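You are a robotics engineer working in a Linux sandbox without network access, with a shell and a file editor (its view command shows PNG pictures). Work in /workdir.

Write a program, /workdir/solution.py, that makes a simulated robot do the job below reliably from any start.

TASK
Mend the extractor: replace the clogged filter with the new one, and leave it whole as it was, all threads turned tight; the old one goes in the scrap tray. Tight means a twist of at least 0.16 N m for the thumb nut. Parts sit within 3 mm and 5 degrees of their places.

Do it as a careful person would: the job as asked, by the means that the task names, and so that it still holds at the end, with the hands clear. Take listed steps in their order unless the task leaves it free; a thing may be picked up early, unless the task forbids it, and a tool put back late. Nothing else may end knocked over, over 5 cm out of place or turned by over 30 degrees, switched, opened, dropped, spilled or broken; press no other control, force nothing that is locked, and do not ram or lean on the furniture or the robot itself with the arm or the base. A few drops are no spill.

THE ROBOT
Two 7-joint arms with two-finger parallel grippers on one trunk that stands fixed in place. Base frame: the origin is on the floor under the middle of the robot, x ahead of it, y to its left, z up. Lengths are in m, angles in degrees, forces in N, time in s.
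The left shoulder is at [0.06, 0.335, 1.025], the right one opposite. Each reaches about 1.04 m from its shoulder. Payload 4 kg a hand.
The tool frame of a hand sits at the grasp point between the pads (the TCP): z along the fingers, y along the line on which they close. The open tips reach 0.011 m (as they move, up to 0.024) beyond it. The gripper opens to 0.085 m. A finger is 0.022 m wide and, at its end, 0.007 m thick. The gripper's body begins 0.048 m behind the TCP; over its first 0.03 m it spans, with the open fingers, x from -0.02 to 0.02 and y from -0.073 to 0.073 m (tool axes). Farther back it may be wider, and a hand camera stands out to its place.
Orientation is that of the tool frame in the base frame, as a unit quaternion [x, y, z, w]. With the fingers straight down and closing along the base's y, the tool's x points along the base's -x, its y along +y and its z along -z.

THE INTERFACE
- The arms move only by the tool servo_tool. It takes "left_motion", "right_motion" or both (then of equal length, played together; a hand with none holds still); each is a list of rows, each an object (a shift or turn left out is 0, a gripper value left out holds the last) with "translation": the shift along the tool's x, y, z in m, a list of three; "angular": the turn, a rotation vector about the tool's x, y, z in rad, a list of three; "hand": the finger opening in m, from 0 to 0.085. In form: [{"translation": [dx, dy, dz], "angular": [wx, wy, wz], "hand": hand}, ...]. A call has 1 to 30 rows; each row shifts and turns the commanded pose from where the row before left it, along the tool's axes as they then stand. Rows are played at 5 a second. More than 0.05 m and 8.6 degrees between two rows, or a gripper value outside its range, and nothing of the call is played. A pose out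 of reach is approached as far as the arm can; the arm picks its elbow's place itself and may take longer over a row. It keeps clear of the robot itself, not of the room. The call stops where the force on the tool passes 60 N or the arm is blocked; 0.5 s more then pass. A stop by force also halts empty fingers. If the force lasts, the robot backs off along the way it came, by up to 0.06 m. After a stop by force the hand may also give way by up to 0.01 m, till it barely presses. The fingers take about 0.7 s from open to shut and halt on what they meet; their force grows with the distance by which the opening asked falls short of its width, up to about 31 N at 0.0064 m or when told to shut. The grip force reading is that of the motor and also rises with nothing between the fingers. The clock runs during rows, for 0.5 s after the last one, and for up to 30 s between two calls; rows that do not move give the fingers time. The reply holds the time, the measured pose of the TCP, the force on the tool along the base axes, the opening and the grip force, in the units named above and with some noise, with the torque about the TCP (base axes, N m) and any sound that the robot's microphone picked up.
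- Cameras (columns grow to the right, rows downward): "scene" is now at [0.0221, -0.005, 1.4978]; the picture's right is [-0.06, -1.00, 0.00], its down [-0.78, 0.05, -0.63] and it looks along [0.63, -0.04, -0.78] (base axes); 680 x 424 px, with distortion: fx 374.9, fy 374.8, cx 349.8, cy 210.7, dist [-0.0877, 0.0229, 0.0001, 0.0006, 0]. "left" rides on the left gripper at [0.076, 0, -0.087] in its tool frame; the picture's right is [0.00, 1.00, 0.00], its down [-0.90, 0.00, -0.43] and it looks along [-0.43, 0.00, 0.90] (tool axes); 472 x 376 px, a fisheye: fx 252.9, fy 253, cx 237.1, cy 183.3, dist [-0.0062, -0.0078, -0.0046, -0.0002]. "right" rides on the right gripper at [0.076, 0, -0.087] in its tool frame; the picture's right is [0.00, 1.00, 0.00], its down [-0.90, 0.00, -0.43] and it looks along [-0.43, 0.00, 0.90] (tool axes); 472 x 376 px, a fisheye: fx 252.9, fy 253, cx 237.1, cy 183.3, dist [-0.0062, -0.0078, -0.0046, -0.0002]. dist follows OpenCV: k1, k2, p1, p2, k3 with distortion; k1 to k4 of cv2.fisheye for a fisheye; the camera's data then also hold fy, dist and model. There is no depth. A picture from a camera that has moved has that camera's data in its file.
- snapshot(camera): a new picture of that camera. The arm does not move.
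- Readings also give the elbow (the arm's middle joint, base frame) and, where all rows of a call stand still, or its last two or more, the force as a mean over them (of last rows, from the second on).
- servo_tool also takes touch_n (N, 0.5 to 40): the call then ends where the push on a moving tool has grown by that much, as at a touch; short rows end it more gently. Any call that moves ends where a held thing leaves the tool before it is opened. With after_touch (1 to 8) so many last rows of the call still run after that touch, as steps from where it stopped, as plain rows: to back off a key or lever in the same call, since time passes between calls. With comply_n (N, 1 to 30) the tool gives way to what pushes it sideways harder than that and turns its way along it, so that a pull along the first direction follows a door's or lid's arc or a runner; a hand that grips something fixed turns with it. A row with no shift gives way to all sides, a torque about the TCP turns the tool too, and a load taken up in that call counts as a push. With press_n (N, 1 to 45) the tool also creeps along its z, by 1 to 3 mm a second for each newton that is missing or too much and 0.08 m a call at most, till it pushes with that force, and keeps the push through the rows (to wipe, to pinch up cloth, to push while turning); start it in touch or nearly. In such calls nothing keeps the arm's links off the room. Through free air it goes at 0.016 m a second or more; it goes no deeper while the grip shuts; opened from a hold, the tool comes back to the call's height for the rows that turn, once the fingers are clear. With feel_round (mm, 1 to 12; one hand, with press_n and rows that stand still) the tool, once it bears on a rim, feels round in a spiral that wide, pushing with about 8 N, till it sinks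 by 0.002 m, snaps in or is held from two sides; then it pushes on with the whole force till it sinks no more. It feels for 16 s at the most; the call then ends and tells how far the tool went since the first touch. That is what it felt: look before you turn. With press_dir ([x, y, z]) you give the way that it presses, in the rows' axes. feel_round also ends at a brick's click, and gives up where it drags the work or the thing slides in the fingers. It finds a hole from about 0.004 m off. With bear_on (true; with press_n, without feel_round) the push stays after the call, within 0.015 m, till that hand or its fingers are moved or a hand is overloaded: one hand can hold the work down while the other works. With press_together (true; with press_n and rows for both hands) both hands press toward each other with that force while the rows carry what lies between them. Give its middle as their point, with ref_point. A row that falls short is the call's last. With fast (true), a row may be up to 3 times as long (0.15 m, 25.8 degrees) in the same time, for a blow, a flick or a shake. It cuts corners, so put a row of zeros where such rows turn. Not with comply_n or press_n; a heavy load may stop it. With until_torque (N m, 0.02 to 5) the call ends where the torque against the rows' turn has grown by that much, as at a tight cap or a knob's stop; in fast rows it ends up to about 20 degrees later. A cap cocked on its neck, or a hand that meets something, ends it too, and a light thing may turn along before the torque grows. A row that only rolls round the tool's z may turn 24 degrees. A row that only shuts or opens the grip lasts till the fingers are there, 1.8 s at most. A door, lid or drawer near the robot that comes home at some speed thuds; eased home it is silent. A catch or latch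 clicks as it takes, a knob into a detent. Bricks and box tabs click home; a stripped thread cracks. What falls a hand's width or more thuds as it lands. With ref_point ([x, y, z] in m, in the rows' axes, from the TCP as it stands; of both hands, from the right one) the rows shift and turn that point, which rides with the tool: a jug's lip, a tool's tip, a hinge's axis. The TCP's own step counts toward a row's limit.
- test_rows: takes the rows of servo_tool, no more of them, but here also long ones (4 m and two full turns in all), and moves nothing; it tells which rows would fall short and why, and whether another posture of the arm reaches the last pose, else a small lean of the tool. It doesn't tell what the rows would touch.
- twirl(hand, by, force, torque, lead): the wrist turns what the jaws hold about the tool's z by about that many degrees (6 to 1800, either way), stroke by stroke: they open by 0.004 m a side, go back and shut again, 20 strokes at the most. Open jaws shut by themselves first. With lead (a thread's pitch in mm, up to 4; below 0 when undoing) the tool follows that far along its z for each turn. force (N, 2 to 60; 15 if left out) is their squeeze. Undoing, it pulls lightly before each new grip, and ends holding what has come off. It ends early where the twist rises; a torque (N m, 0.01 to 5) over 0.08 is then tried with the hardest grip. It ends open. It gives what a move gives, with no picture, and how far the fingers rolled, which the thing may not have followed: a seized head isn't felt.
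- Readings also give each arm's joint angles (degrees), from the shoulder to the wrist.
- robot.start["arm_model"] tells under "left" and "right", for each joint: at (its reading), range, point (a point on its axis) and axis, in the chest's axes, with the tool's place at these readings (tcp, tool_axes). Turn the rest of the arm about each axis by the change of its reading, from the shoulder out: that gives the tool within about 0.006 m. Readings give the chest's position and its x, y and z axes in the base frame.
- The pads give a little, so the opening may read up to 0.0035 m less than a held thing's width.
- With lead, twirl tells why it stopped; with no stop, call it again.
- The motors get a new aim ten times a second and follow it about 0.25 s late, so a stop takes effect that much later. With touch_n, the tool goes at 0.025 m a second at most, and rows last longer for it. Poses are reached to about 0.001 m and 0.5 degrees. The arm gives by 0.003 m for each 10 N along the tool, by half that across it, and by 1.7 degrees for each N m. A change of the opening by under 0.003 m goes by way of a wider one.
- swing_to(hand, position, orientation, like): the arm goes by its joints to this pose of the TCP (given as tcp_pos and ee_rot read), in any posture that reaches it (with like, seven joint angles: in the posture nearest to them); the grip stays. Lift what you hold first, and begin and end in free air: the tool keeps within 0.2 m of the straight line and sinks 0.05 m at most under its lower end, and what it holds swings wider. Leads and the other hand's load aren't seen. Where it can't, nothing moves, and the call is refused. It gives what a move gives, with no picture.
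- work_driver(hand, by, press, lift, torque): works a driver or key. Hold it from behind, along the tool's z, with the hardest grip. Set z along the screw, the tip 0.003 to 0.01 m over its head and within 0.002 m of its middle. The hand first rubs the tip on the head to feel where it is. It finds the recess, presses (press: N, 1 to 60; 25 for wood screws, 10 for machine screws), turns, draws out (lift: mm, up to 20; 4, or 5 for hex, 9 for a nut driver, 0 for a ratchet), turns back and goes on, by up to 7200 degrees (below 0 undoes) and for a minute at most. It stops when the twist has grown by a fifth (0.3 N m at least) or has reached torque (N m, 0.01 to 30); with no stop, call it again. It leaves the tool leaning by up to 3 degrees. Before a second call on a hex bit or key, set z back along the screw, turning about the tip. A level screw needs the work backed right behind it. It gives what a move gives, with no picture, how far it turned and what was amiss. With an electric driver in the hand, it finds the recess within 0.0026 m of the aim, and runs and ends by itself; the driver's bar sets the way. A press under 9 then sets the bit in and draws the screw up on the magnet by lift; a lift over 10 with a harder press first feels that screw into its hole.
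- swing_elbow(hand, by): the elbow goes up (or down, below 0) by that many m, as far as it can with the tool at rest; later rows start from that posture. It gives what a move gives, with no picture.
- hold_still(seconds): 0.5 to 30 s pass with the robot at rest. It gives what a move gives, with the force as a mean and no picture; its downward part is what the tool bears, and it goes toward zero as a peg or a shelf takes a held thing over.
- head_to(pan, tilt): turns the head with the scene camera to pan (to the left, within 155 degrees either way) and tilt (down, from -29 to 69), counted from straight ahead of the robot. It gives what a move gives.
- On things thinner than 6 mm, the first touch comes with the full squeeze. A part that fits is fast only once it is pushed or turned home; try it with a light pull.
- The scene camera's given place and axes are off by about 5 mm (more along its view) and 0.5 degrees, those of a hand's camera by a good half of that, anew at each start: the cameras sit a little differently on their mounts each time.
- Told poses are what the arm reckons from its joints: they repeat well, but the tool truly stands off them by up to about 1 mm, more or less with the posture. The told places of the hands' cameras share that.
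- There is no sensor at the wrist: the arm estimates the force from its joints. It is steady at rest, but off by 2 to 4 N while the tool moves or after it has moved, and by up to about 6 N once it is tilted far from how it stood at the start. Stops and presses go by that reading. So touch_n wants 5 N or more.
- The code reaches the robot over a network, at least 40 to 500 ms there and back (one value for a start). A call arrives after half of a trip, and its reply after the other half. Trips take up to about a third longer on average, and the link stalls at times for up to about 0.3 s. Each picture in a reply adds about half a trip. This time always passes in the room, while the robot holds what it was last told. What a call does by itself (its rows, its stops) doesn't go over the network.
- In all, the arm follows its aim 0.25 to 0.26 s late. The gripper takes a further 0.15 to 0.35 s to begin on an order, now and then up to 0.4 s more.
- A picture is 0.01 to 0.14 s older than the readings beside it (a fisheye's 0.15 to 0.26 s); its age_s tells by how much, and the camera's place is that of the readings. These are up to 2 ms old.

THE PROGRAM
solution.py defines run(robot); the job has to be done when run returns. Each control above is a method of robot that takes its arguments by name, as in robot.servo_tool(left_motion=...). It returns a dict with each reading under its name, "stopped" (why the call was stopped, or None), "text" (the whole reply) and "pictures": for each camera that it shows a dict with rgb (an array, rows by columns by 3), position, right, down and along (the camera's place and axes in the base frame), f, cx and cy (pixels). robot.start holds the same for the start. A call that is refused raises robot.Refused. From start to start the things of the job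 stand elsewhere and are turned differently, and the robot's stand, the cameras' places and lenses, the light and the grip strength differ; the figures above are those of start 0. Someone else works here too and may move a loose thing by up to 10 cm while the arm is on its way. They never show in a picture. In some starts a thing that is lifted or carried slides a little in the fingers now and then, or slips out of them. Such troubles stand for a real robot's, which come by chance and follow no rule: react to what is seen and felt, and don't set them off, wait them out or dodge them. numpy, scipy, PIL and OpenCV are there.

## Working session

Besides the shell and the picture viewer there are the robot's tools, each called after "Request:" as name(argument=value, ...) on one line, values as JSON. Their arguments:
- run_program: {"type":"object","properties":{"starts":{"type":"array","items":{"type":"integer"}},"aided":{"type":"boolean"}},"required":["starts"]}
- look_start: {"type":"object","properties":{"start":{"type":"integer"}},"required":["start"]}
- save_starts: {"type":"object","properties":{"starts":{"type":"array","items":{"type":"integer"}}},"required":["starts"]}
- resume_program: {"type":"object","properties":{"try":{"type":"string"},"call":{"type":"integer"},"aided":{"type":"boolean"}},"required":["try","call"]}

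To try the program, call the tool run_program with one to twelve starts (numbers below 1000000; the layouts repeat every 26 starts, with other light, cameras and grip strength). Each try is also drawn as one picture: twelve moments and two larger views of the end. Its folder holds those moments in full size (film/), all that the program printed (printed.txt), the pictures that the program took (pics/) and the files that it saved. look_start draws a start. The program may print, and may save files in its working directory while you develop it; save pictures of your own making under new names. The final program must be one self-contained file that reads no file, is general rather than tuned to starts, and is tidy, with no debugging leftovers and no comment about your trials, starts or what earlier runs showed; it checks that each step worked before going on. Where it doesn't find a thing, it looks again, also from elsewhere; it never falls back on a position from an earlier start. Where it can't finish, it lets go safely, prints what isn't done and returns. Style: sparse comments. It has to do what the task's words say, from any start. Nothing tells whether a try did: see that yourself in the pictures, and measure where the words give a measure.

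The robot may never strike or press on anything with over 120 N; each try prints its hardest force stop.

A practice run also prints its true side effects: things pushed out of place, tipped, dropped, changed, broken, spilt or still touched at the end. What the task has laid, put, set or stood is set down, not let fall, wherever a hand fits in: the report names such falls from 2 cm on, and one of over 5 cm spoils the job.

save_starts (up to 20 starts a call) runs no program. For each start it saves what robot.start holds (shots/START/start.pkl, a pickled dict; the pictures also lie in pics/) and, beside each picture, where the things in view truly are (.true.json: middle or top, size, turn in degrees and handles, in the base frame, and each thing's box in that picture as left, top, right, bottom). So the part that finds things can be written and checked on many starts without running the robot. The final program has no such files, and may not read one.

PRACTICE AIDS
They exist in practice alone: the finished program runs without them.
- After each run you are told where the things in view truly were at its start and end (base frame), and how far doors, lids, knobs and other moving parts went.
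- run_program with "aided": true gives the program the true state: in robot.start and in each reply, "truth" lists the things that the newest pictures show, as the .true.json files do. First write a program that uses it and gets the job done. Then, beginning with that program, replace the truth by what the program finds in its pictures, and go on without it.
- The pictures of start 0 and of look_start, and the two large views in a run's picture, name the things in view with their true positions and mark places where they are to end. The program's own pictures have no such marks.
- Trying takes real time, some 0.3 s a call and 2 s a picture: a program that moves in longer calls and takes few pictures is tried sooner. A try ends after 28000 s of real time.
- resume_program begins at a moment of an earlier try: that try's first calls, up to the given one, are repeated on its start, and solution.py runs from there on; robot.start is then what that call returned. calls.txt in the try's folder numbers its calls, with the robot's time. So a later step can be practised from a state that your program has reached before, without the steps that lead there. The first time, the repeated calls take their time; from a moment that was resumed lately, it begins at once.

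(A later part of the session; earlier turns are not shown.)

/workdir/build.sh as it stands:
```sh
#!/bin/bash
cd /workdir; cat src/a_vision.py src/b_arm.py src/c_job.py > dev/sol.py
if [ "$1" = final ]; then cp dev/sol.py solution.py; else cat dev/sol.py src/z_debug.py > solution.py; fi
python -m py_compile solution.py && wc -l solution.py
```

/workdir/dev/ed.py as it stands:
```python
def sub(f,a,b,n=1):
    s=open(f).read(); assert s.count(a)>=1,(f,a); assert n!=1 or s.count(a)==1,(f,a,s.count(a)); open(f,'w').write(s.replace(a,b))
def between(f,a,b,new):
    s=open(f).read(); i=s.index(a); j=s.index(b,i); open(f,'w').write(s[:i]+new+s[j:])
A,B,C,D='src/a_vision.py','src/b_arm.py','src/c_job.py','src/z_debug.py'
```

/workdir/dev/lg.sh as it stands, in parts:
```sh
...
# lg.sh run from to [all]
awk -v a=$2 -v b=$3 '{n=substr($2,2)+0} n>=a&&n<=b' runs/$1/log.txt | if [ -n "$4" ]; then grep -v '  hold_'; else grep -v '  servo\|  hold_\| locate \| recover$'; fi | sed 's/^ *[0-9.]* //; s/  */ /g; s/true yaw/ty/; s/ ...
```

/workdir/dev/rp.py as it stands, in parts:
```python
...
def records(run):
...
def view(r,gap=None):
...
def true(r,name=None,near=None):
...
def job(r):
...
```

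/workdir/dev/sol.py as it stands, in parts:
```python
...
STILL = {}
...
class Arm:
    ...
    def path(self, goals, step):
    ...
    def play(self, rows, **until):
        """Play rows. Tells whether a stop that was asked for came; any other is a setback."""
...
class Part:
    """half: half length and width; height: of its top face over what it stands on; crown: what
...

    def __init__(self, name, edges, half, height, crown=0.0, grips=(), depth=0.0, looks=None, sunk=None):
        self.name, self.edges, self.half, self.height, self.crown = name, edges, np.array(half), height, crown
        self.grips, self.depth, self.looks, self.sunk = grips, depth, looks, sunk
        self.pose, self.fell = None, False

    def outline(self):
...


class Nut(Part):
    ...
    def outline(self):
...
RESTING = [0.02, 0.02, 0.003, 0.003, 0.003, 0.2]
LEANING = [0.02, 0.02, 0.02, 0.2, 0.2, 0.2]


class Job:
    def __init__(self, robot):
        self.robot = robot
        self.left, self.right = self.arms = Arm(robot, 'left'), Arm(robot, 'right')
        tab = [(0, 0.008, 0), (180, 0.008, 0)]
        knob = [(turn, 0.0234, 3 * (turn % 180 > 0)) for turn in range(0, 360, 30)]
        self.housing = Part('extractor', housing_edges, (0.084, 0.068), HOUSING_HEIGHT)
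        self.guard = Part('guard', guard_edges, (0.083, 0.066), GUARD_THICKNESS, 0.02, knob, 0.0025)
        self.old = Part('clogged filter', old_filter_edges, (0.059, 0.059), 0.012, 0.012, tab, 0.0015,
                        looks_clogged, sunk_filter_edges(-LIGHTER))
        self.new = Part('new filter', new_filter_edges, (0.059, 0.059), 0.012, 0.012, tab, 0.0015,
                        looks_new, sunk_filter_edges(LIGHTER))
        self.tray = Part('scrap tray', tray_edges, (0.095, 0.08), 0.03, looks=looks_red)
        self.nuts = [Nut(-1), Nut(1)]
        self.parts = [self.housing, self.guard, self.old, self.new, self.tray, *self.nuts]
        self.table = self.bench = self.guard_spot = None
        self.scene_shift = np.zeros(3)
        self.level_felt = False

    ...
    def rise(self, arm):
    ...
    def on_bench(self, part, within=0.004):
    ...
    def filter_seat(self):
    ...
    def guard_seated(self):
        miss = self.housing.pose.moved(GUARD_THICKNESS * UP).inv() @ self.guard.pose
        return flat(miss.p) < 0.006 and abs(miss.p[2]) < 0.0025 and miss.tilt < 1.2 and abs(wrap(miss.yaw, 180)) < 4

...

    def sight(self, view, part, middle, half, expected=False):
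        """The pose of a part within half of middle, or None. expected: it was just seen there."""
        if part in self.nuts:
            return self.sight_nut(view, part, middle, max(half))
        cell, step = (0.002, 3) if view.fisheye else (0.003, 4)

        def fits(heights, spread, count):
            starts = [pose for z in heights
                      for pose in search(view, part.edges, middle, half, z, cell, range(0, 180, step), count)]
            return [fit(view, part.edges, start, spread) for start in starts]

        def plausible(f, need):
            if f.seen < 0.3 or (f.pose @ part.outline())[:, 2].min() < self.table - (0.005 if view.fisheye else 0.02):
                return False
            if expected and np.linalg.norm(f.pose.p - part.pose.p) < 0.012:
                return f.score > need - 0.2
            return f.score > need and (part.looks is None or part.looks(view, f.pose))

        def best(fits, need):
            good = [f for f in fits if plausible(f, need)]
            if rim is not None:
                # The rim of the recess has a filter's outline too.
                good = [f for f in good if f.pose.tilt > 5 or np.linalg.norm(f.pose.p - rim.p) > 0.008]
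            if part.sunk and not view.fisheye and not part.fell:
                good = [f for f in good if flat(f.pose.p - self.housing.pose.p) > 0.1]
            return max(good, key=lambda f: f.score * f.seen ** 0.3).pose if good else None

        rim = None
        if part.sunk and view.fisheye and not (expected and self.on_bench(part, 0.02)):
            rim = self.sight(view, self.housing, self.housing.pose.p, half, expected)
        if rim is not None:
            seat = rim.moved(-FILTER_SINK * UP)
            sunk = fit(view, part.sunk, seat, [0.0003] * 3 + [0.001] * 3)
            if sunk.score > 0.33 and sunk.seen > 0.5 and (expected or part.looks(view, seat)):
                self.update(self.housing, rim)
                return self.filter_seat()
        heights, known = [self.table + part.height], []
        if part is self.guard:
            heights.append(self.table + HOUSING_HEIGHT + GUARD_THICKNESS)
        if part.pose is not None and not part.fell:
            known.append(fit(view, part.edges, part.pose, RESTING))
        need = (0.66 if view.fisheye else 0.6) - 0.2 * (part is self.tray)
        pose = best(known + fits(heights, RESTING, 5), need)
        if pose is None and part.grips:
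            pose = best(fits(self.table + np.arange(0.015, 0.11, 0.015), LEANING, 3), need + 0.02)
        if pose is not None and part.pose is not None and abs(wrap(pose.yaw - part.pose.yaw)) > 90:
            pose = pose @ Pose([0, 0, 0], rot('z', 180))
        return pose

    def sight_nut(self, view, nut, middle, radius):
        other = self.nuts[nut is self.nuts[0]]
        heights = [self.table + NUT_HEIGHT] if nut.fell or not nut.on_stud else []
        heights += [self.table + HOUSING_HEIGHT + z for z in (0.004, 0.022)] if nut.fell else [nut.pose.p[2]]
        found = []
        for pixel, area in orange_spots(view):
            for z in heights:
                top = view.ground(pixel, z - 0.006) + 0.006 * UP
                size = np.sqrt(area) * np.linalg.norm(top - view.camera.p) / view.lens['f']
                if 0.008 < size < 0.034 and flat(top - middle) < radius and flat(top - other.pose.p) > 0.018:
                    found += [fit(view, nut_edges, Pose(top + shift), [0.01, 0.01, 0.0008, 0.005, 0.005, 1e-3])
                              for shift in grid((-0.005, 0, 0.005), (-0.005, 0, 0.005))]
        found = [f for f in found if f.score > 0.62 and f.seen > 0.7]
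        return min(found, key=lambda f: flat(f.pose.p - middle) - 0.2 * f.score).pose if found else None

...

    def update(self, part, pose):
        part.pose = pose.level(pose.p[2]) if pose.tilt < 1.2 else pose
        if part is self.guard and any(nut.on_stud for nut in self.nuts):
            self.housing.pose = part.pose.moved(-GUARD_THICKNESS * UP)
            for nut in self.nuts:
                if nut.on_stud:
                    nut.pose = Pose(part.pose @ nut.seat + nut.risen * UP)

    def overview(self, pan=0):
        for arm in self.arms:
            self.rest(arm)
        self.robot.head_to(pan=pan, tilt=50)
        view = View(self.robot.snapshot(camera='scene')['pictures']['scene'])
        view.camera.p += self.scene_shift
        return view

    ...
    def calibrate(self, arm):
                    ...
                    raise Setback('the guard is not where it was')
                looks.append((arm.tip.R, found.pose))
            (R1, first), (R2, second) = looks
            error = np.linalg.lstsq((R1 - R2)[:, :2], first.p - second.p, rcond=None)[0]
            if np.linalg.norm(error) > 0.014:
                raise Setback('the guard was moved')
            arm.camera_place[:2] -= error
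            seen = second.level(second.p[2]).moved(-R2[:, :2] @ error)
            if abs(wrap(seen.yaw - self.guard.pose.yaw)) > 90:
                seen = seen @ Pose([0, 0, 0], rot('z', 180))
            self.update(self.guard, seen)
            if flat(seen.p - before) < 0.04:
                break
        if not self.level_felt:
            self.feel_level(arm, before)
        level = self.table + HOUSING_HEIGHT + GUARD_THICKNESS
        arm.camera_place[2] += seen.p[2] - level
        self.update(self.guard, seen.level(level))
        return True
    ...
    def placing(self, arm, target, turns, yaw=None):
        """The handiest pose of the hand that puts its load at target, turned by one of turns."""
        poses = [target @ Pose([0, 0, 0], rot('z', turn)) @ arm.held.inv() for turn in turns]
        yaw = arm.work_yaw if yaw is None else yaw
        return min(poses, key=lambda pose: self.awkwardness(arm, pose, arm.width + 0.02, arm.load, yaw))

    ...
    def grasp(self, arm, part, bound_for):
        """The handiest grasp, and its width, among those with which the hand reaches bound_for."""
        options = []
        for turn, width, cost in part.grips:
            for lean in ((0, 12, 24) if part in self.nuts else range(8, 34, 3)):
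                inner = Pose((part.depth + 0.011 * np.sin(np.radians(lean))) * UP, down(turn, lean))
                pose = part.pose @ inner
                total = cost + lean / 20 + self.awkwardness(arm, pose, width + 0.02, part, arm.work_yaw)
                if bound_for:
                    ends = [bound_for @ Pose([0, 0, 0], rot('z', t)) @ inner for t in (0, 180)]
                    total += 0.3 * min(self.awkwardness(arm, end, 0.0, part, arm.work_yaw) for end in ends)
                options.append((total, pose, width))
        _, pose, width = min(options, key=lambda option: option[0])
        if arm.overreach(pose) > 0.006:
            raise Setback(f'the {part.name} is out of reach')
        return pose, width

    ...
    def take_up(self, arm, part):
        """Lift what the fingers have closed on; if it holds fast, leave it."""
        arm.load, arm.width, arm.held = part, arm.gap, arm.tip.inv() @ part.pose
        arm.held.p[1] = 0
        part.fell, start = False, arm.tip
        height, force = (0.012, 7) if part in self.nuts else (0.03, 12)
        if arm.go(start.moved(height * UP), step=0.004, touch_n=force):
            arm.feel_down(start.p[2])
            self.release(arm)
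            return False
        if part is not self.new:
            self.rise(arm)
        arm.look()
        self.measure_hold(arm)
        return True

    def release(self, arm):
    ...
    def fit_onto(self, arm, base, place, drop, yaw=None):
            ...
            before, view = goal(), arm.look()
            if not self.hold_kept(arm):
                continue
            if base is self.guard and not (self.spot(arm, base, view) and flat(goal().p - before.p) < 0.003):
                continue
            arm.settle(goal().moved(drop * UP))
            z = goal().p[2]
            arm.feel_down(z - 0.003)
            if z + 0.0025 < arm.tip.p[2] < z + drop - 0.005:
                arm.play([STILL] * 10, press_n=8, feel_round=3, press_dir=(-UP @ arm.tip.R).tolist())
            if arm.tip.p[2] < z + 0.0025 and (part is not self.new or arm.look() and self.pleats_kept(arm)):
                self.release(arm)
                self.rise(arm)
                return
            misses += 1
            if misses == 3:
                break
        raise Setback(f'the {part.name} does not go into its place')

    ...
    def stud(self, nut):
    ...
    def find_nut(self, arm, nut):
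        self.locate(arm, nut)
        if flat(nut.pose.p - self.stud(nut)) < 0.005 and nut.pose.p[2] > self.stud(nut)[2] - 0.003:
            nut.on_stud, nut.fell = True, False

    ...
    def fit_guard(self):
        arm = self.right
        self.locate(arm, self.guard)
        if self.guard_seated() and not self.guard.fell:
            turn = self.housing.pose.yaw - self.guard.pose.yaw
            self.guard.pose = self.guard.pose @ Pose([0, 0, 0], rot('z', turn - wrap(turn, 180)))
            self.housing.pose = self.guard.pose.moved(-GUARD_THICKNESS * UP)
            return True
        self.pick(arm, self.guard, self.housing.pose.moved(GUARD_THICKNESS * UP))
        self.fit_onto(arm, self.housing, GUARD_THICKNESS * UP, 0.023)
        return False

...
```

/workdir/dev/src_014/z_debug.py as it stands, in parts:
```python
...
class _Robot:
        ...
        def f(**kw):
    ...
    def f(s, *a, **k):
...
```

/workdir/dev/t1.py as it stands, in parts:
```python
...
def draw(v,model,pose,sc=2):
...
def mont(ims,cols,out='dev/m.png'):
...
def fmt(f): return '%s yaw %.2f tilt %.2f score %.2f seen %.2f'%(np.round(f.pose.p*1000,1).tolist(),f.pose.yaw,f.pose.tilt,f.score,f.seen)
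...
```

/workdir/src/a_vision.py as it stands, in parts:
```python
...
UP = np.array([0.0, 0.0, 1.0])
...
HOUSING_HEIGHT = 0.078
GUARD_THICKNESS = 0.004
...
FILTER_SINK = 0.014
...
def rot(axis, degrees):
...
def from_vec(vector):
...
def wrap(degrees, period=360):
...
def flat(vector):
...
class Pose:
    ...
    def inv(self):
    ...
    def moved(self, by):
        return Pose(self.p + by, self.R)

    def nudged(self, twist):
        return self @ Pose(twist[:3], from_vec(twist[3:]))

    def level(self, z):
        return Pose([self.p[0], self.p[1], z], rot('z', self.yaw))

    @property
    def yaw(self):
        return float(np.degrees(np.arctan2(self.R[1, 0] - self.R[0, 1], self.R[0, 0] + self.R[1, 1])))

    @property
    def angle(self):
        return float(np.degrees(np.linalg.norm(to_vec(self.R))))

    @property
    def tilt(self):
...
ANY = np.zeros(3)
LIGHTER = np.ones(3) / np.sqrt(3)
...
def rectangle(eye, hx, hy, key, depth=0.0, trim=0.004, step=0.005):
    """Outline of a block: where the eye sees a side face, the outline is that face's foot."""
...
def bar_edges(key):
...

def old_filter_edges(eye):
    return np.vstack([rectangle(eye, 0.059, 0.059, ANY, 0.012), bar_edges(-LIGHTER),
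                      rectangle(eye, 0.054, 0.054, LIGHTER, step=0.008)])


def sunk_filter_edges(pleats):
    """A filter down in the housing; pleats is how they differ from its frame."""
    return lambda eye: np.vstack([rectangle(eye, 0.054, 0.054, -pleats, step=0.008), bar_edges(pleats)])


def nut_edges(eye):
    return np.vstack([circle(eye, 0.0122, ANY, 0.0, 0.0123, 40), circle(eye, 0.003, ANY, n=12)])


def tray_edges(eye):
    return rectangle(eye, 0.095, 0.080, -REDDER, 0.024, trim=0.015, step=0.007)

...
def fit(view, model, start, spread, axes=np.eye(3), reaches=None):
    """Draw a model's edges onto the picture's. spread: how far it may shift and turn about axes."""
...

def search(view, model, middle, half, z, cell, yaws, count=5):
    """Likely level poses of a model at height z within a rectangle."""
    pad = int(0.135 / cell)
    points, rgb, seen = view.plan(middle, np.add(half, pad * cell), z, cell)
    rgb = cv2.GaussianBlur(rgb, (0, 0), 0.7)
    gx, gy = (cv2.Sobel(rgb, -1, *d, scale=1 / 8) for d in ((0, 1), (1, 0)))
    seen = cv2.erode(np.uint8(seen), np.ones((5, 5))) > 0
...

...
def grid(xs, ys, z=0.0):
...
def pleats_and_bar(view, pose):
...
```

```bash
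cd /workdir; for r in runs/014_*; do awk '/fit_onto .* guard/{on=1} /release/{if(on){print h; print g; print s; print ""}; on=0; s=""} on&&/hold thumb/{h=$0} on&&/sight guard/{g=$0} on&&/servo/&&(/touch_n/||/press_n/){s=s"\n"$0}' $r/log.txt | sed 's/^ *[0-9.]* //; s/  */ /g; s/q3,7 [-0-9.]* [-0-9.]*//; s/gap.*: touch/T/; s/gap.*//; s/others.*ERR/ERR/; s/change.*\] \(0\.[0-9]*\) /\1 /; s/true yaw.*//; s/servo//; s/{.touch_n.: 6}//; s/thumb //' | grep -v '^$' | sed "s/^/${r:14} /" ; done | cut -c1-110 | head -120
```

```text
0 #252 hold nut 0.85 1 [649.0, -26.9, 859.8] y-14.8 t0.5 ERR [-0.0, 0.1, -0.2] 
0 #252 sight guard [647.8, 45.9, 821.9] y90.4 t0.0 ['0.87/0.72'] ERR [-0.2, -0.1, -0.1] 
0 #256  r 7  [648.0, -27.2, 833.5]  f [-0.1, 0.1, 0.6] tz -0.04 T 
0 #331 hold nut 0.82 1 [648.5, 119.4, 860.2] y-29.8 t0.2 ERR [0.5, 0.4, 0.2] 
0 #331 sight guard [648.3, 46.8, 821.7] y90.2 t0.0 ['0.88/0.70'] ERR [0.3, 0.8, -0.3] 
0 #335  l 7  [647.8, 118.4, 831.5]  f [0.0, 2.9, -1.0] tz 0.11 T 
1 #280 hold nut 0.84 1 [647.9, -27.8, 860.1] y-14.7 t0.4 ERR [0.9, 0.2, 0.1] 
1 #280 sight guard [647.8, 44.6, 822.0] y90.0 t0.1 ['0.86/0.74'] ERR [0.8, -0.4, 0.0] 
1 #282  r 7  [647.6, -29.0, 833.3]  f [0.0, 0.6, 2.0] tz 0.1 T 
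1 #356 hold nut 0.75 1 [646.0, 117.4, 859.2] y-60.7 t0.3 ERR [-1.0, -0.6, 0.2] 
1 #356 sight guard [645.7, 44.1, 821.7] y89.9 t0.0 ['0.85/0.70'] ERR [-1.3, 0.1, -0.3] 
1 #360  l 7  [645.6, 116.9, 831.0]  f [-2.4, 1.2, 3.2] tz 0.06 
10 #259 hold nut 0.85 1 [647.5, -127.0, 860.6] y-0.2 t0.2 ERR [-0.5, 0.0, -0.4] 
10 #259 sight guard [647.8, -54.0, 822.4] y89.8 t0.0 ['0.86/0.68'] ERR [-0.2, 1.0, 0.4] 
10 #262  r 7  [646.9, -127.8, 830.4]  f [-2.9, -1.1, 3.6] tz 0.14 
10 #336 hold nut 0.81 1 [648.1, 18.4, 860.3] y-30.0 t0.3 ERR [-0.9, 0.4, -0.7] 
10 #336 sight guard [648.0, -54.5, 822.1] y89.8 t0.0 ['0.87/0.70'] ERR [-0.0, 0.5, 0.1] 
10 #340  l 7  [647.7, 18.0, 830.9]  f [-1.7, -0.8, 3.1] tz 0.19 
11 #272 hold nut 0.88 1 [598.9, -27.4, 860.8] y0.5 t0.1 ERR [-0.1, 0.6, 0.8] 
11 #272 sight guard [598.3, 45.7, 822.8] y90.5 t0.0 ['0.89/0.75'] ERR [0.3, 0.7, 0.8] 
11 #274  r 7  [599.0, -28.9, 833.2]  f [1.1, -1.1, -0.1] tz 0.12 T 
11 #348 hold nut 0.87 1 [597.1, 117.1, 860.7] y-29.5 t0.3 ERR [0.1, -0.9, 0.7] 
11 #348 sight guard [598.2, 44.4, 822.4] y90.6 t0.0 ['0.89/0.69'] ERR [0.2, -0.6, 0.4] 
11 #350  l 7  [597.1, 117.1, 835.8]  f [0.0, 0.6, 0.6] tz 0.11 T 
11 #352  l 5  [597.3, 117.0, 835.8]  f [-1.4, 1.3, 1.0] tz 0.1 T 
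11 #354  l 10 {'press_n': 8, 'feel_round': 3} [593.6, 118.6, 829.9]  f [1.8, 0.5, 9.2] tz 0.06 
2 #397 hold nut 0.85 1 [699.2, -127.8, 860.9] y-90.6 t0.1 ERR [0.2, 0.2, -0.1] 
2 #397 sight guard [699.8, -54.8, 823.0] y89.6 t0.1 ['0.87/0.69'] ERR [0.8, 0.2, 1.0] 
2 #399  r 7  [699.1, -127.6, 836.5]  f [0.0, -0.2, -0.9] tz 0.28 T 
2 #401  r 4  [699.1, -127.5, 836.5]  f [0.6, -0.4, -0.7] tz 0.18 T 
2 #403  r 10 {'press_n': 8, 'feel_round': 3} [698.0, -128.0, 831.2]  f [1.5, -0.5, -0.9] tz 0.12 
2 #480 hold nut 0.86 1 [699.7, 18.5, 859.7] y-105.0 t0.1 ERR [0.7, 0.5, -0.3] 
2 #480 sight guard [700.0, -54.8, 823.0] y90.1 t0.1 ['0.79/0.70'] ERR [1.0, 0.2, 1.0] 
2 #482  l 7  [699.3, 17.7, 831.1]  f [0.2, -0.7, 0.9] tz -0.21 T 
22 #267 hold nut 0.87 1 [697.6, -28.2, 860.2] y45.1 t0.2 ERR [-0.4, -0.2, -0.8] 
22 #267 sight guard [697.8, 45.2, 821.9] y89.9 t0.0 ['0.89/0.69'] ERR [-0.2, 0.2, -0.1] 
22 #269  r 7  [697.7, -28.0, 831.2]  f [-2.4, 0.2, 3.0] tz 0.16 
22 #342 hold nut 0.81 1 [698.0, 117.4, 859.9] y-15.4 t0.3 ERR [-0.0, -0.6, -0.1] 
22 #342 sight guard [698.0, 44.8, 821.6] y89.8 t0.1 ['0.89/0.69'] ERR [-0.0, -0.2, -0.4] 
22 #346  l 7  [697.9, 117.2, 831.0]  f [-1.9, -0.9, 4.4] tz 0.12 
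4 #255 hold nut 0.90 1 [697.9, -128.2, 860.1] y-90.3 t0.1 ERR [0.9, -0.2, 0.1] 
4 #255 sight guard [698.3, -54.8, 822.1] y89.8 t0.1 ['0.89/0.69'] ERR [0.3, 0.2, 0.1] 
4 #258  r 7  [697.3, -127.6, 835.9]  f [2.6, -1.6, 0.8] tz 0.16 T 
4 #260  r 5  [697.4, -127.6, 835.9]  f [2.6, -1.6, 0.7] tz 0.21 T 
4 #262  r 10 {'press_n': 8, 'feel_round': 3} [697.2, -128.0, 830.5]  f [1.8, -0.5, 0.1] tz 0.18 
4 #343 hold nut 0.85 1 [699.0, 17.8, 860.5] y-150.7 t0.6 ERR [0.0, -0.2, -0.5] 
4 #343 sight guard [697.8, -55.1, 822.2] y89.6 t0.1 ['0.74/0.75'] ERR [-0.2, -0.1, 0.2] 
4 #347  l 7  [697.8, 17.1, 831.7]  f [-1.4, -0.3, 0.6] tz 0.23 T 
5 #258 hold nut 0.86 1 [649.2, -77.1, 860.2] y45.5 t0.1 ERR [0.2, -0.1, 0.2] 
5 #258 sight guard [648.6, -4.4, 822.1] y90.1 t0.1 ['0.89/0.68'] ERR [0.6, 0.6, 0.1] 
5 #260  r 7  [648.1, -78.1, 831.4]  f [-0.7, 0.7, 4.9] tz 0.08 
5 #337 hold nut 0.78 1 [648.3, 67.8, 861.4] y-15.0 t0.4 ERR [0.3, -0.2, 0.4] 
5 #337 sight guard [648.8, -5.4, 822.6] y90.0 t0.0 ['0.84/0.70'] ERR [0.8, -0.4, 0.6] 
5 #339  l 7  [648.3, 67.5, 831.7]  f [-0.9, -0.6, 1.7] tz 0.09 T 
6 #289 hold nut 0.86 1 [698.6, -77.9, 858.3] y0.5 t0.2 ERR [-0.4, 0.1, -0.7] 
6 #289 sight guard [698.2, -4.6, 821.0] y90.0 t0.0 ['0.80/0.85'] ERR [0.2, 0.4, -1.0] 
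6 #291  r 7  [697.6, -78.2, 839.1]  f [-1.5, -1.9, 1.6] tz 0.07 T 
6 #293  r 5  [697.7, -78.3, 839.2]  f [-1.8, -2.7, 1.0] tz -0.05 T 
6 #295  r 10 {'press_n': 8, 'feel_round': 3} [694.1, -84.0, 833.7]  f [5.0, -3.4, 2.7] tz -0.04 
6 #367 hold nut 0.78 1 [705.1, 62.4, 859.7] y-34.2 t0.2 ERR [-0.9, 0.4, -1.3] 
6 #367 sight guard [699.4, -10.3, 821.5] y85.8 t0.0 ['0.80/0.70'] ERR [-0.6, -0.3, -0.5] 
6 #369  l 7  [704.9, 62.4, 833.9]  f [-0.4, -0.1, 0.7] tz 0.1 T 
6 #371  l 4  [705.0, 62.3, 834.0]  f [-2.6, -0.3, 2.2] tz 0.11 T 
6 #373  l 10 {'press_n': 8, 'feel_round': 3} [701.7, 66.7, 828.1]  f [-0.6, 10.5, 8.8] tz -0.09 
6 #430 hold nut 0.77 1 [702.2, 67.3, 859.0] y-2.8 t0.3 ERR [-0.8, 0.3, -1.0] 
6 #430 sight guard [697.8, -5.7, 821.5] y86.7 t0.0 ['0.80/0.70'] ERR [-0.2, 0.3, -0.5] 
6 #432  l 7  [701.2, 67.4, 829.9]  f [-1.6, -2.2, 1.4] tz 0.01 T 
7 #264 hold nut 0.85 1 [696.7, -127.9, 859.9] y44.4 t0.3 ERR [0.7, 0.1, -0.1] 
7 #264 sight guard [697.9, -54.9, 822.0] y89.2 t0.1 ['0.89/0.68'] ERR [0.9, 0.1, 0.0] 
7 #268  r 7  [696.3, -128.4, 830.5]  f [0.6, -0.3, 2.7] tz -0.07 
7 #346 hold nut 0.87 1 [698.2, 17.8, 860.4] y-120.9 t0.5 ERR [0.2, 0.8, -0.6] 
7 #346 sight guard [696.9, -55.0, 822.0] y89.2 t0.0 ['0.81/0.72'] ERR [-0.1, 0.0, -0.0] 
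7 #348  l 7  [697.3, 17.5, 831.5]  f [2.2, -2.0, 0.1] tz -0.01 T 
8 #252 hold nut 0.88 1 [698.6, -126.8, 860.2] y-0.1 t0.2 ERR [0.6, 0.2, -0.8] 
8 #252 sight guard [698.2, -54.4, 822.3] y90.0 t0.1 ['0.86/0.72'] ERR [0.2, -0.4, 0.3] 
8 #254  r 7  [697.9, -128.5, 833.5]  f [-0.2, -2.2, 2.1] tz -0.19 T 
8 #327 hold nut 0.79 1 [698.7, 19.0, 859.9] y-105.5 t0.1 ERR [0.7, 0.0, -0.1] 
8 #327 sight guard [698.4, -54.2, 822.1] y89.9 t0.1 ['0.79/0.81'] ERR [0.4, -0.2, 0.1] 
8 #330  l 7  [698.0, 18.0, 830.8]  f [2.4, -2.7, -0.5] tz 0.1 T 
9 #279 hold nut 0.85 1 [648.6, -127.1, 860.6] y0.1 t0.1 ERR [0.6, -1.1, -1.4] 
9 #279 sight guard [648.9, -54.8, 822.5] y90.1 t0.1 ['0.88/0.82'] ERR [0.9, 0.2, 0.5] 
9 #282  r 7  [649.5, -126.1, 837.6]  f [-0.8, -1.6, -0.9] tz -0.07 T 
9 #284  r 4  [649.5, -126.0, 837.6]  f [0.3, -0.7, 0.0] tz -0.07 T 
9 #286  r 10 {'press_n': 8, 'feel_round': 3} [647.7, -127.0, 832.7]  f [-0.4, 0.2, 0.6] tz 0.0 
9 #361 hold nut 0.77 1 [648.2, 18.2, 860.3] y-15.0 t0.2 ERR [0.2, -0.8, 1.3] 
9 #361 sight guard [648.4, -55.0, 822.6] y89.9 t0.1 ['0.84/0.69'] ERR [0.4, 0.0, 0.6] 
9 #363  l 7  [649.0, 18.5, 835.6]  f [-0.9, 0.1, -0.3] tz -0.15 T 
9 #365  l 5  [648.8, 19.1, 835.6]  f [-0.2, -0.7, 0.6] tz -0.27 T 
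9 #367  l 10 {'press_n': 8, 'feel_round': 3} [647.9, 18.2, 830.4]  f [-0.4, -0.7, 1.6] tz -0.18 
```

```bash
cd /workdir; diff -rq src dev/src_014; python - <<'E'
import sys; sys.path[:0]=['dev']
from ed import *
sub(A,"""    @property
    def yaw(self):""","""    def turned(self, degrees):
        return Pose(self.p, self.R @ rot('z', degrees))

    def facing_like(self, other):
        \"\"\"This pose or its half turn, whichever is nearer to the other.\"\"\"
        return self.turned(180) if other and abs(wrap(self.yaw - other.yaw)) > 90 else self

    @property
    def yaw(self):""")
between(A,"def old_filter_edges","def nut_edges",'''def sunk_filter_edges(pleats):
    """A filter down in the housing; pleats is how they differ from its frame."""
    return lambda eye: np.vstack([rectangle(eye, 0.054, 0.054, -pleats, step=0.008), bar_edges(pleats)])


def framed_filter_edges(pleats, outer_step, inner_step):
    return lambda eye: np.vstack([rectangle(eye, 0.059, 0.059, ANY, 0.012, step=outer_step),
                                  rectangle(eye, 0.054, 0.054, -pleats, step=inner_step), bar_edges(pleats)])


''')
sub(A,"""def search(view, model,""","""def merit(found):
    return found.score * found.seen ** 0.3


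def best_fits(view, model, starts, spread):
    \"\"\"Fits from rough starts: the most promising ones are drawn on twice more.\"\"\"
    fits = sorted((fit(view, model, start, spread) for start in starts), key=merit)[-16:]
    for _ in range(2):
        fits = [fit(view, model, found.pose, spread) for found in fits]
    return fits


def search(view, model,""")
sub(C,"""depth=0.0, looks=None, sunk=None):""","""depth=0.0, looks=None, pleats=None):""")
sub(C,"""self.looks, self.sunk = grips, depth, looks, sunk""","""self.looks, self.pleats = grips, depth, looks, pleats""")
sub(C,"""        self.old = Part('clogged filter', old_filter_edges, (0.059, 0.059), 0.012, 0.012, tab, 0.0015,
                        looks_clogged, sunk_filter_edges(-LIGHTER))""","""        self.old = Part('clogged filter', framed_filter_edges(-LIGHTER, 0.005, 0.008), (0.059, 0.059), 0.012, 0.012,
                        tab, 0.0015, looks_clogged, -LIGHTER)""")
sub(C,"""(0.059, 0.059), 0.012, 0.012, tab, 0.0015,
                        looks_new, sunk_filter_edges(LIGHTER))""","""(0.059, 0.059), 0.012, 0.012, tab, 0.0015, looks_new, LIGHTER)""")
sub(C,"""LEANING = [0.02, 0.02, 0.02, 0.2, 0.2, 0.2]
""","""LEANING = [0.02, 0.02, 0.02, 0.2, 0.2, 0.2]
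TILTS = [Pose([0, 0, 0], from_vec(0.26 * axis)) for axis in grid((-1, 0, 1), (-1, 0, 1)) if flat(axis) < 1.1]
""")
sub(C,"flat(miss.p) < 0.006 and abs(miss.p[2]) < 0.0025 and miss.tilt < 1.2 and abs(wrap(miss.yaw, 180)) < 4","flat(miss.p) < 0.011 and abs(miss.p[2]) < 0.0025 and miss.tilt < 1.2 and abs(wrap(miss.yaw, 180)) < 8")
between(C,"    def sight(self","    def sight_nut",'''    def sight(self, view, part, middle, half, expected=False):
        """The pose of a part within half of middle, or None. expected: it was just seen there."""
        if part in self.nuts:
            return self.sight_nut(view, part, middle, max(half))
        is_filter, rim = part.pleats is not None, None
        cell, step = (0.002, 3) if view.fisheye else (0.003, 4)
        need = (0.66 if view.fisheye else 0.6) - 0.2 * (part is self.tray)

        def starts(heights, count):
            return [pose for z in heights
                    for pose in search(view, part.edges, middle, half, z, cell, range(0, 180, step), count)]

        def plausible(f):
            if f.seen < 0.3 or (f.pose @ part.outline())[:, 2].min() < self.table - (0.005 if view.fisheye else 0.02):
                return False
            # The rim of the recess has a filter's outline too.
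            if rim is not None and f.pose.tilt < 5 and np.linalg.norm(f.pose.p - rim.p) < 0.008:
                return False
            if is_filter and not view.fisheye and not part.fell and flat(f.pose.p - self.housing.pose.p) < 0.1:
                return False
            if expected and np.linalg.norm(f.pose.p - part.pose.p) < 0.012:
                return f.score > need - 0.2
            return f.score > need and (part.looks is None or part.looks(view, f.pose))

        if is_filter and view.fisheye and not (expected and self.on_bench(part, 0.02)):
            rim = self.sight(view, self.housing, self.housing.pose.p, half, expected)
            pose = self.sight_in_housing(view, part, rim, expected)
            if pose is not None:
                return pose
        heights = [self.table + part.height]
        if part is self.guard:
            heights.append(self.table + HOUSING_HEIGHT + GUARD_THICKNESS)
        fits = [fit(view, part.edges, start, RESTING) for start in starts(heights, 5)]
        if part.pose is not None and (expected or not part.fell):
            fits.append(fit(view, part.edges, part.pose, RESTING if part.pose.tilt < 3 else LEANING))
        fits = list(filter(plausible, fits))
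        if part.grips and (not fits or (part.fell and not expected)):
            rough = starts(self.table + np.arange(0.015, 0.11, 0.015), 3)
            leaning = best_fits(view, part.edges, [start @ tilt for start in rough for tilt in TILTS], LEANING)
            fits += filter(plausible, [f._replace(score=f.score - 0.04) for f in leaning])
        return max(fits, key=merit).pose if fits else None

    def sight_in_housing(self, view, part, rim, expected):
        """A filter in its seat or, after a fall, flat on the housing or with one edge in the recess."""
        if rim is not None:
            seat = rim.moved(-FILTER_SINK * UP)
            sunk = fit(view, sunk_filter_edges(part.pleats), seat, [0.0003] * 3 + [0.001] * 3)
            if sunk.score > 0.33 and sunk.seen > 0.5 and (expected or part.looks(view, seat)):
                self.update(self.housing, rim)
                return self.filter_seat()
        if part.fell:
            top, model = self.housing.pose, framed_filter_edges(part.pleats, 0.008, 0.006)
            starts = search(view, model, top.p, (0.07, 0.07), top.p[2] + part.height, 0.002, range(0, 180, 3))
            starts += [top.turned(side) @ Pose([out, 0, 0.001], rot('y', -14)).turned(turn)
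                       for side in range(0, 360, 90) for turn in (0, 90) for out in np.arange(0.005, 0.05, 0.004)]
            found = max(best_fits(view, model, starts, [0.01, 0.01, 0.001, 0.01, 0.01, 0.1]), key=merit)
            if found.score > 0.52 and found.seen > 0.65:
                return found.pose
        return None

''')
between(C,"    def update(self","    def overview",'''    def update(self, part, pose):
        part.pose = (pose.level(pose.p[2]) if pose.tilt < 1.2 else pose).facing_like(part.pose)
        if part is self.guard and (any(nut.on_stud for nut in self.nuts) or self.guard_seated()):
            part.pose = part.pose.facing_like(self.housing.pose)
            self.housing.pose = part.pose.moved(-GUARD_THICKNESS * UP)
            for nut in self.nuts:
                if nut.on_stud:
                    nut.pose = Pose(part.pose @ nut.seat + nut.risen * UP)

''')
sub(C,"""            if abs(wrap(seen.yaw - self.guard.pose.yaw)) > 90:
                seen = seen @ Pose([0, 0, 0], rot('z', 180))
""","")
sub(C,"target @ Pose([0, 0, 0], rot('z', turn)) @ arm.held.inv()","target.turned(turn) @ arm.held.inv()")
sub(C,"bound_for @ Pose([0, 0, 0], rot('z', t)) @ inner","bound_for.turned(t) @ inner")
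sub(C,"""            turn = self.housing.pose.yaw - self.guard.pose.yaw
            self.guard.pose = self.guard.pose @ Pose([0, 0, 0], rot('z', turn - wrap(turn, 180)))
            self.housing.pose = self.guard.pose.moved(-GUARD_THICKNESS * UP)
""","")
sub(C,"""            if z + 0.0025 < arm.tip.p[2] < z + drop - 0.005:
                arm.play([STILL] * 10, press_n=8, feel_round=3, press_dir=(-UP @ arm.tip.R).tolist())
""","""            for way in ({}, {'feel_round': 3}):
                if z + 0.0025 < arm.tip.p[2] < z + drop - 0.002:
                    arm.play([STILL] * 10, press_n=8, press_dir=(-UP @ arm.tip.R).tolist(), **way)
""")
sub(C,"""                self.release(arm)
                self.rise(arm)
                return
            misses""","""                self.release(arm)
                return
            misses""")
sub(C,"self.stud(nut)) < 0.005 and nut.pose.p[2] > self.stud(nut)[2] - 0.003","self.stud(nut)) < 0.011 and nut.pose.p[2] > self.stud(nut)[2] - 0.003")
E
./build.sh; grep -n "old_filter_edges" -r src dev/*.py | head
```

```text
Files src/a_vision.py and dev/src_014/a_vision.py differ
1428 solution.py
dev/t30.py:8:    v=view(r); T=true(r); f=fit(v,old_filter_edges,T,RESTING); print(run,r['n'],fmt(f),np.round(T.p,4))
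dev/t30.py:9:    ims.append(draw(v,old_filter_edges,f.pose))
dev/t5.py:7:C=[(R%(3,'003_right'),.085,new_filter_edges,.752),(R%(3,'008_right'),.085,new_filter_edges,.752),(R%(8,'212_left'),.03,old_filter_edges,.754),(R%(7,'175_right'),.085,old_filter_edges,.806),(R%(7,'194_left'),.04,old_filter_edges,.802),(R%(8,'203_left'),.008,old_filter_edges,.802),(R%(8,'241_right'),.045,new_filter_edges,.81),(R%(8,'216_right'),.085,new_filter_edges,.806)]
dev/t5.py:14:for f,g,m,lean,dz in [(R%(8,'228_right'),.008,new_filter_edges,12,.0035),(R%(8,'231_right'),.008,new_filter_edges,12,.0035),(R%(8,'236_right'),.008,new_filter_edges,12,.0035),(R%(8,'207_left'),.008,old_filter_edges,12,.0035),(R%(7,'161_right'),.0234,guard_edges,12,.0055),(R%(7,'164_right'),.0234,guard_edges,12,.0055),(R%(7,'167_right'),.0234,guard_edges,12,.0055),(R%(8,'254_right'),.0234,guard_edges,12,.0055)]:
```

```bash
cd /workdir; cat > dev/t35.py <<'E'
import sys; sys.path[:0]=['dev']
from rp import *
import time
from multiprocessing import Pool
cv2.setNumThreads(1)
def one(run):
    out=[]; R=[r for r in records(run) if 'got' in r]; n=0; E=[]
    for i,r in enumerate(R):
        if r['part']=='extractor' and i+1<len(R) and R[i+1]['n']==r['n'] and 'filter' in R[i+1]['part']: continue
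        if ONLY and r['part'] not in ONLY: continue
        T=true(r,near=r['got'][0] if r['got'] else r['last'][0] if r['last'] else None); v=view(r)
        j,part=job(r); t=time.time(); p=j.sight(v,part,*r['args']); t=time.time()-t; n+=1
        f=lambda p:None if p is None else np.round((p-(T.p if T else 0))*1000).astype(int).tolist()
        was,now=f(r['got'] and r['got'][0]),f(p and p.p)
        lim=4 if v.fisheye else 25
        if (was is None)!=(now is None) or (now and max(map(abs,now))>lim) or (was and max(map(abs,was))>lim):
            out.append(' '.join(map(str,(run,r['n'],r['part'],'' if v.fisheye else 'scene',r['args'][2:],'fell'*part.fell,'was',was,'now',now,p and 'tilt %.0f'%p.tilt,'%.1fs'%t))))
    return out+[f'{run} {n} checked']
ONLY=[x for x in sys.argv[1].split(',') if x]
with Pool(2) as P:
    for o in P.imap(one,sys.argv[2:]): print('\n'.join(o),flush=True)
E
export OMP_NUM_THREADS=1; time python dev/t35.py '' 013_start0 $(cd runs; ls -d 014_*)
```

```text
013_start0 199 extractor  (True,)  was [-81, -65, -3] now [-81, -65, -3] tilt 0 0.6s
013_start0 213 extractor  (True,)  was [-78, -68, -3] now [-78, -68, -2] tilt 0 0.6s
013_start0 241 extractor  (True,)  was [15, 0, 0] now None None 0.6s
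013_start0 264 extractor scene ()  was [649, 47, 816] now [649, 47, 816] tilt 0 1.1s
013_start0 270 extractor  (False,)  was [-85, 165, 0] now [-85, 165, 0] tilt 0 0.6s
013_start0 274 extractor  (False,)  was [-99, 191, -4] now [-99, 191, -4] tilt 0 0.6s
013_start0 302 extractor scene ()  was [650, 47, 816] now [650, 47, 816] tilt 0 1.1s
013_start0 415 extractor  (True,)  was [-73, -67, -2] now [-73, -67, -2] tilt 0 0.6s
013_start0 442 extractor  (True,)  was [16, 0, -1] now None None 0.6s
013_start0 455 extractor  (True,)  was None now [-81, -65, -5] tilt 0 0.6s
013_start0 474 extractor  (True,)  was [-77, -58, -3] now [-77, -58, -3] tilt 0 0.6s
013_start0 485 extractor  (True,)  was [18, 1, -4] now None None 0.6s
013_start0 527 extractor  (True,)  was [-82, -64, -4] now [-82, -64, -4] tilt 0 0.6s
013_start0 540 extractor  (True,)  was [-81, -66, -1] now [-81, -66, -1] tilt 0 0.6s
013_start0 560 extractor  (True,)  was [-79, -62, -3] now [-78, -62, -3] tilt 0 0.6s
013_start0 571 extractor  (True,)  was [16, 0, -1] now None None 0.6s
013_start0 608 new filter  (False,)  was [1, 1, 14] now [1, 0, 0] tilt 0 0.6s
013_start0 611 new filter  (False,)  was [1, 1, 14] now [1, 0, 0] tilt 0 0.6s
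013_start0 630 extractor  (True,)  was [-77, -64, -3] now None None 0.6s
013_start0 644 extractor  (True,)  was [15, 0, -1] now None None 0.6s
013_start0 663 extractor scene ()  was [547, 242, 816] now [547, 242, 816] tilt 0 1.2s
013_start0 681 new filter  (False,)  was None now [-151, -89, -49] tilt 18 6.0s
013_start0 690 new filter  (False,)  was [-4, 2, 9] now None None 6.1s
013_start0 693 new filter  (False,)  was [-157, -93, -63] now None None 6.0s
013_start0 696 new filter  (False,)  was [-20, -2, 22] now [-20, -3, 21] tilt 10 6.0s
013_start0 699 new filter  (False,)  was [-159, -127, -52] now None None 6.0s
013_start0 702 new filter  (False,)  was [-21, -4, 22] now [-21, -4, 22] tilt 5 6.3s
013_start0 708 new filter  (False,)  was [6, 0, -12] now None None 6.4s
013_start0 711 new filter  (False,)  was None now [-145, -89, -50] tilt 12 6.6s
013_start0 717 new filter  (False,)  was None now [-145, -90, -50] tilt 12 6.6s
013_start0 726 new filter  (False,)  was [-4, 2, 9] now None None 6.4s
013_start0 735 new filter  (False,)  was [9, -1, -7] now None None 6.3s
013_start0 120 checked
014_start0 54 checked
014_start1 57 checked
014_start10 4 scrap tray scene ()  was [576, 175, 765] now [576, 175, 766] tilt 0 0.6s
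014_start10 56 checked
014_start11 4 scrap tray scene ()  was [674, 251, 774] now [674, 251, 774] tilt 0 0.6s
014_start11 24 guard  (False,)  was [-4, 2, -10] now [-4, 2, -10] tilt 0 1.2s
014_start11 56 checked
014_start2 4 scrap tray scene ()  was [705, 166, 771] now [705, 166, 771] tilt 0 0.6s
014_start2 162 clogged filter  (False,) fell was None now [1, -1, 0] tilt 17 8.9s
014_start2 168 clogged filter  (False,) fell was [1, -6, -1] now [1, -1, 0] tilt 17 9.8s
014_start2 174 clogged filter  (True,) fell was [3, 0, -6] now [1, -6, 0] tilt 17 0.9s
014_start2 178 clogged filter  (True,) fell was [4, 0, -16] now [2, 0, -8] tilt 10 0.9s
014_start2 182 clogged filter  (True,) fell was [6, 0, -13] now [6, 0, -13] tilt 0 0.9s
014_start2 196 clogged filter  (True,) fell was [5, 0, -12] now [2, 0, -1] tilt 18 0.9s
014_start2 200 clogged filter  (True,) fell was [6, 0, -15] now [6, 0, -15] tilt 0 0.9s
014_start2 213 clogged filter  (True,) fell was [5, 0, -12] now [2, 0, -1] tilt 18 0.9s
014_start2 217 clogged filter  (True,) fell was None now [1, 0, 0] tilt 18 7.7s
014_start2 228 clogged filter  (True,) fell was [3, 1, -6] now [2, 0, -1] tilt 17 0.9s
014_start2 232 clogged filter  (True,) fell was [5, 0, -16] now [3, 0, -8] tilt 11 0.9s
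014_start2 236 clogged filter  (True,) fell was None now [1, 0, 1] tilt 18 7.6s
014_start2 247 clogged filter  (True,) fell was [3, 1, -5] now [1, 1, 0] tilt 18 0.9s
014_start2 251 clogged filter  (True,) fell was [4, 1, -16] now [2, 1, -7] tilt 11 0.9s
014_start2 255 clogged filter  (True,) fell was None now [1, 0, 0] tilt 18 7.6s
014_start2 266 clogged filter  (True,) fell was [3, 0, -5] now [2, 0, 0] tilt 18 0.9s
014_start2 270 clogged filter  (True,) fell was [4, 0, -16] now [3, 0, -7] tilt 11 0.9s
014_start2 305 new filter  (True,)  was [26, -3, 0] now [26, -3, 1] tilt 0 0.7s
014_start2 314 new filter  (False,)  was None now [0, 0, 0] tilt 0 1.2s
014_start2 89 checked
014_start22 4 scrap tray scene ()  was [720, 242, 770] now [720, 242, 770] tilt 0 0.6s
014_start22 175 clogged filter  (False,)  was [0, -1, -1] now None None 8.3s
014_start22 63 checked
014_start4 4 scrap tray scene ()  was [624, 150, 772] now [624, 150, 772] tilt 0 0.6s
014_start4 56 checked
014_start5 55 checked
014_start6 4 scrap tray scene ()  was [681, 217, 763] now [681, 217, 763] tilt 0 0.6s
014_start6 169 clogged filter  (False,)  was None now [0, 0, -1] tilt 0 1.5s
014_start6 178 clogged filter  (False,)  was None now [1, 0, -1] tilt 0 1.6s
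014_start6 184 clogged filter  (False,)  was None now [0, 0, -1] tilt 0 1.5s
014_start6 187 clogged filter  (False,)  was None now [0, 0, -1] tilt 0 1.6s
014_start6 190 clogged filter  (False,)  was None now [0, 0, -1] tilt 0 1.6s
014_start6 490 clogged filter  (False,)  was None now [0, 0, -1] tilt 0 1.7s
014_start6 499 clogged filter  (False,)  was None now [1, 0, -1] tilt 0 1.6s
014_start6 502 clogged filter  (False,)  was None now [0, -3, -1] tilt 0 1.6s
014_start6 508 clogged filter  (False,)  was None now [0, 0, -1] tilt 0 1.6s
014_start6 511 clogged filter  (False,)  was None now [0, 0, -1] tilt 0 1.6s
014_start6 514 clogged filter  (False,)  was None now [0, 0, -1] tilt 0 1.6s
014_start6 520 clogged filter  (False,)  was None now [0, 0, -1] tilt 0 1.6s
014_start6 84 checked
014_start7 4 scrap tray scene ()  was [722, 157, 771] now [722, 157, 771] tilt 0 0.6s
014_start7 56 checked
014_start8 4 scrap tray scene ()  was [703, 128, 766] now [703, 128, 766] tilt 0 0.7s
014_start8 54 checked
014_start9 4 scrap tray scene ()  was [691, 150, 773] now [691, 150, 773] tilt 0 0.6s
014_start9 192 new filter  (True,)  was [5, 1, 0] now [0, 0, 0] tilt 0 0.7s
014_start9 195 new filter  (True,)  was [5, 1, 0] now [5, 1, 0] tilt 0 0.7s
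014_start9 60 checked
real	7m18.461s
user	13m22.861s
sys	0m28.229s
```

```bash
cd /workdir; cat > dev/t36.py <<'E'
import sys; sys.path[:0]=['dev']
from rp import *
ims=[]
for run,n,name in [('014_start22',175,'clogged filter'),('014_start9',195,'new filter')]:
    r=[r for r in records(run) if r['n']==n and r['part']==name][0]
    v=view(r); T=true(r); j,part=job(r)
    for s in (T,Pose(*r['got'])):
        f=fit(v,part.edges,s,RESTING); print(run,fmt(f),np.round(pleats_and_bar(v,f.pose)).tolist(),part.looks(v,f.pose))
        ims.append(draw(v,part.edges,f.pose))
mont(ims,2)
for name in ('new filter','clogged filter'):
  for run in sorted(glob.glob('runs/014*')):
    C=[]
    for r in records(run[5:]):
        if r['part']==name and 'got' in r and true(r) is not None:
            v=view(r); T=true(r)
            if r['got'] is None or np.linalg.norm(r['got'][0]-T.p)>0.006: continue
            a,b=pleats_and_bar(v,Pose(*r['got'])); C.append([a.mean(),a.sum()/b.sum(),a[2]/a[0],a[2]/a[0]/(b[2]/b[0]),a[1]/a[0]])
    print(name,run[9:],np.round(np.nanmin(C,0),2),np.round(np.nanmax(C,0),2))
E
python dev/t36.py
```

```text
014_start22 [711.2, 245.9, 744.5] yaw -101.49 tilt 0.02 score 0.61 seen 1.00 [[51.0, 39.0, 26.0], [61.0, 58.0, 57.0]] True
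014_start22 [708.2, 243.2, 755.5] yaw 78.52 tilt 0.63 score 0.95 seen 1.00 [[50.0, 38.0, 25.0], [62.0, 59.0, 58.0]] True
014_start9 [603.4, -298.7, 752.1] yaw 10.13 tilt 0.03 score 0.48 seen 0.71 [[52.0, 49.0, 42.0], [63.0, 60.0, 58.0]] False
014_start9 [608.4, -297.7, 752.3] yaw 9.78 tilt 0.09 score 0.52 seen 0.73 [[54.0, 49.0, 43.0], [66.0, 62.0, 60.0]] False
new filter start0 [65.14  1.1   0.91  0.92  0.96] [87.59  2.17  0.97  0.98  0.99]
new filter start1 [73.19  1.43  0.88  0.93  0.91] [93.46  2.39  0.9   1.    0.93]
new filter start10 [72.02  1.36  0.96  0.92  0.99] [80.98  1.63  0.98  0.92  1.  ]
new filter start11 [80.8   1.42  0.92  0.93  0.97] [85.4   1.66  0.92  0.94  0.97]
new filter start2 [71.59  1.37  1.05  0.91  1.01] [109.64   3.11   1.09   0.95   1.04]
new filter start22 [67.31  1.15  0.87  0.88  0.96] [116.98   3.21   0.92   1.02   0.99]
new filter start4 [96.51  1.35  0.86  0.92  0.93] [120.24   2.99   0.89   1.06   0.95]
new filter start5 [63.57  1.31  0.87  0.92  0.94] [77.42  1.54  0.91  0.94  0.94]
new filter start6 [59.15  1.02  0.89  0.9   0.94] [79.72  1.57  0.91  0.95  0.95]
new filter start7 [74.52  1.3   0.91  0.92  0.96] [84.78  1.61  0.92  0.98  0.97]
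new filter start8 [72.42  1.4   0.78  0.94  0.87] [102.99   2.31   0.8    1.     0.88]
new filter start9 [48.57  0.78  0.8   0.86  0.92] [102.5    2.97   0.9    1.01   0.95]
clogged filter start0 [30.6   0.56  0.51  0.53  0.74] [35.76  0.7   0.54  0.56  0.76]
clogged filter start1 [31.24  0.57  0.51  0.53  0.74] [37.    0.8   0.52  0.54  0.75]
clogged filter start10 [26.59  0.54  0.49  0.51  0.72] [34.06  0.66  0.52  0.54  0.74]
clogged filter start11 [37.09  0.63  0.54  0.55  0.79] [38.    0.76  0.54  0.57  0.8 ]
clogged filter start2 [29.33  0.44  0.61  0.53  0.82] [41.17  0.64  0.69  0.59  0.86]
clogged filter start22 [34.23  0.6   0.5   0.54  0.74] [39.35  0.74  0.51  0.56  0.76]
clogged filter start4 [30.28  0.56  0.53  0.53  0.77] [38.58  0.66  0.55  0.56  0.79]
clogged filter start5 [32.53  0.59  0.49  0.51  0.72] [36.95  0.8   0.51  0.54  0.75]
clogged filter start6 [23.25  0.49  0.37  0.41  0.65] [30.6   0.66  0.41  0.45  0.7 ]
clogged filter start7 [30.64  0.64  0.51  0.55  0.76] [40.19  0.64  0.55  0.58  0.78]
clogged filter start8 [35.34  0.62  0.55  0.56  0.76] [39.58  0.75  0.58  0.58  0.77]
clogged filter start9 [27.89  0.59  0.47  0.51  0.72] [33.85  0.63  0.51  0.55  0.75]
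```

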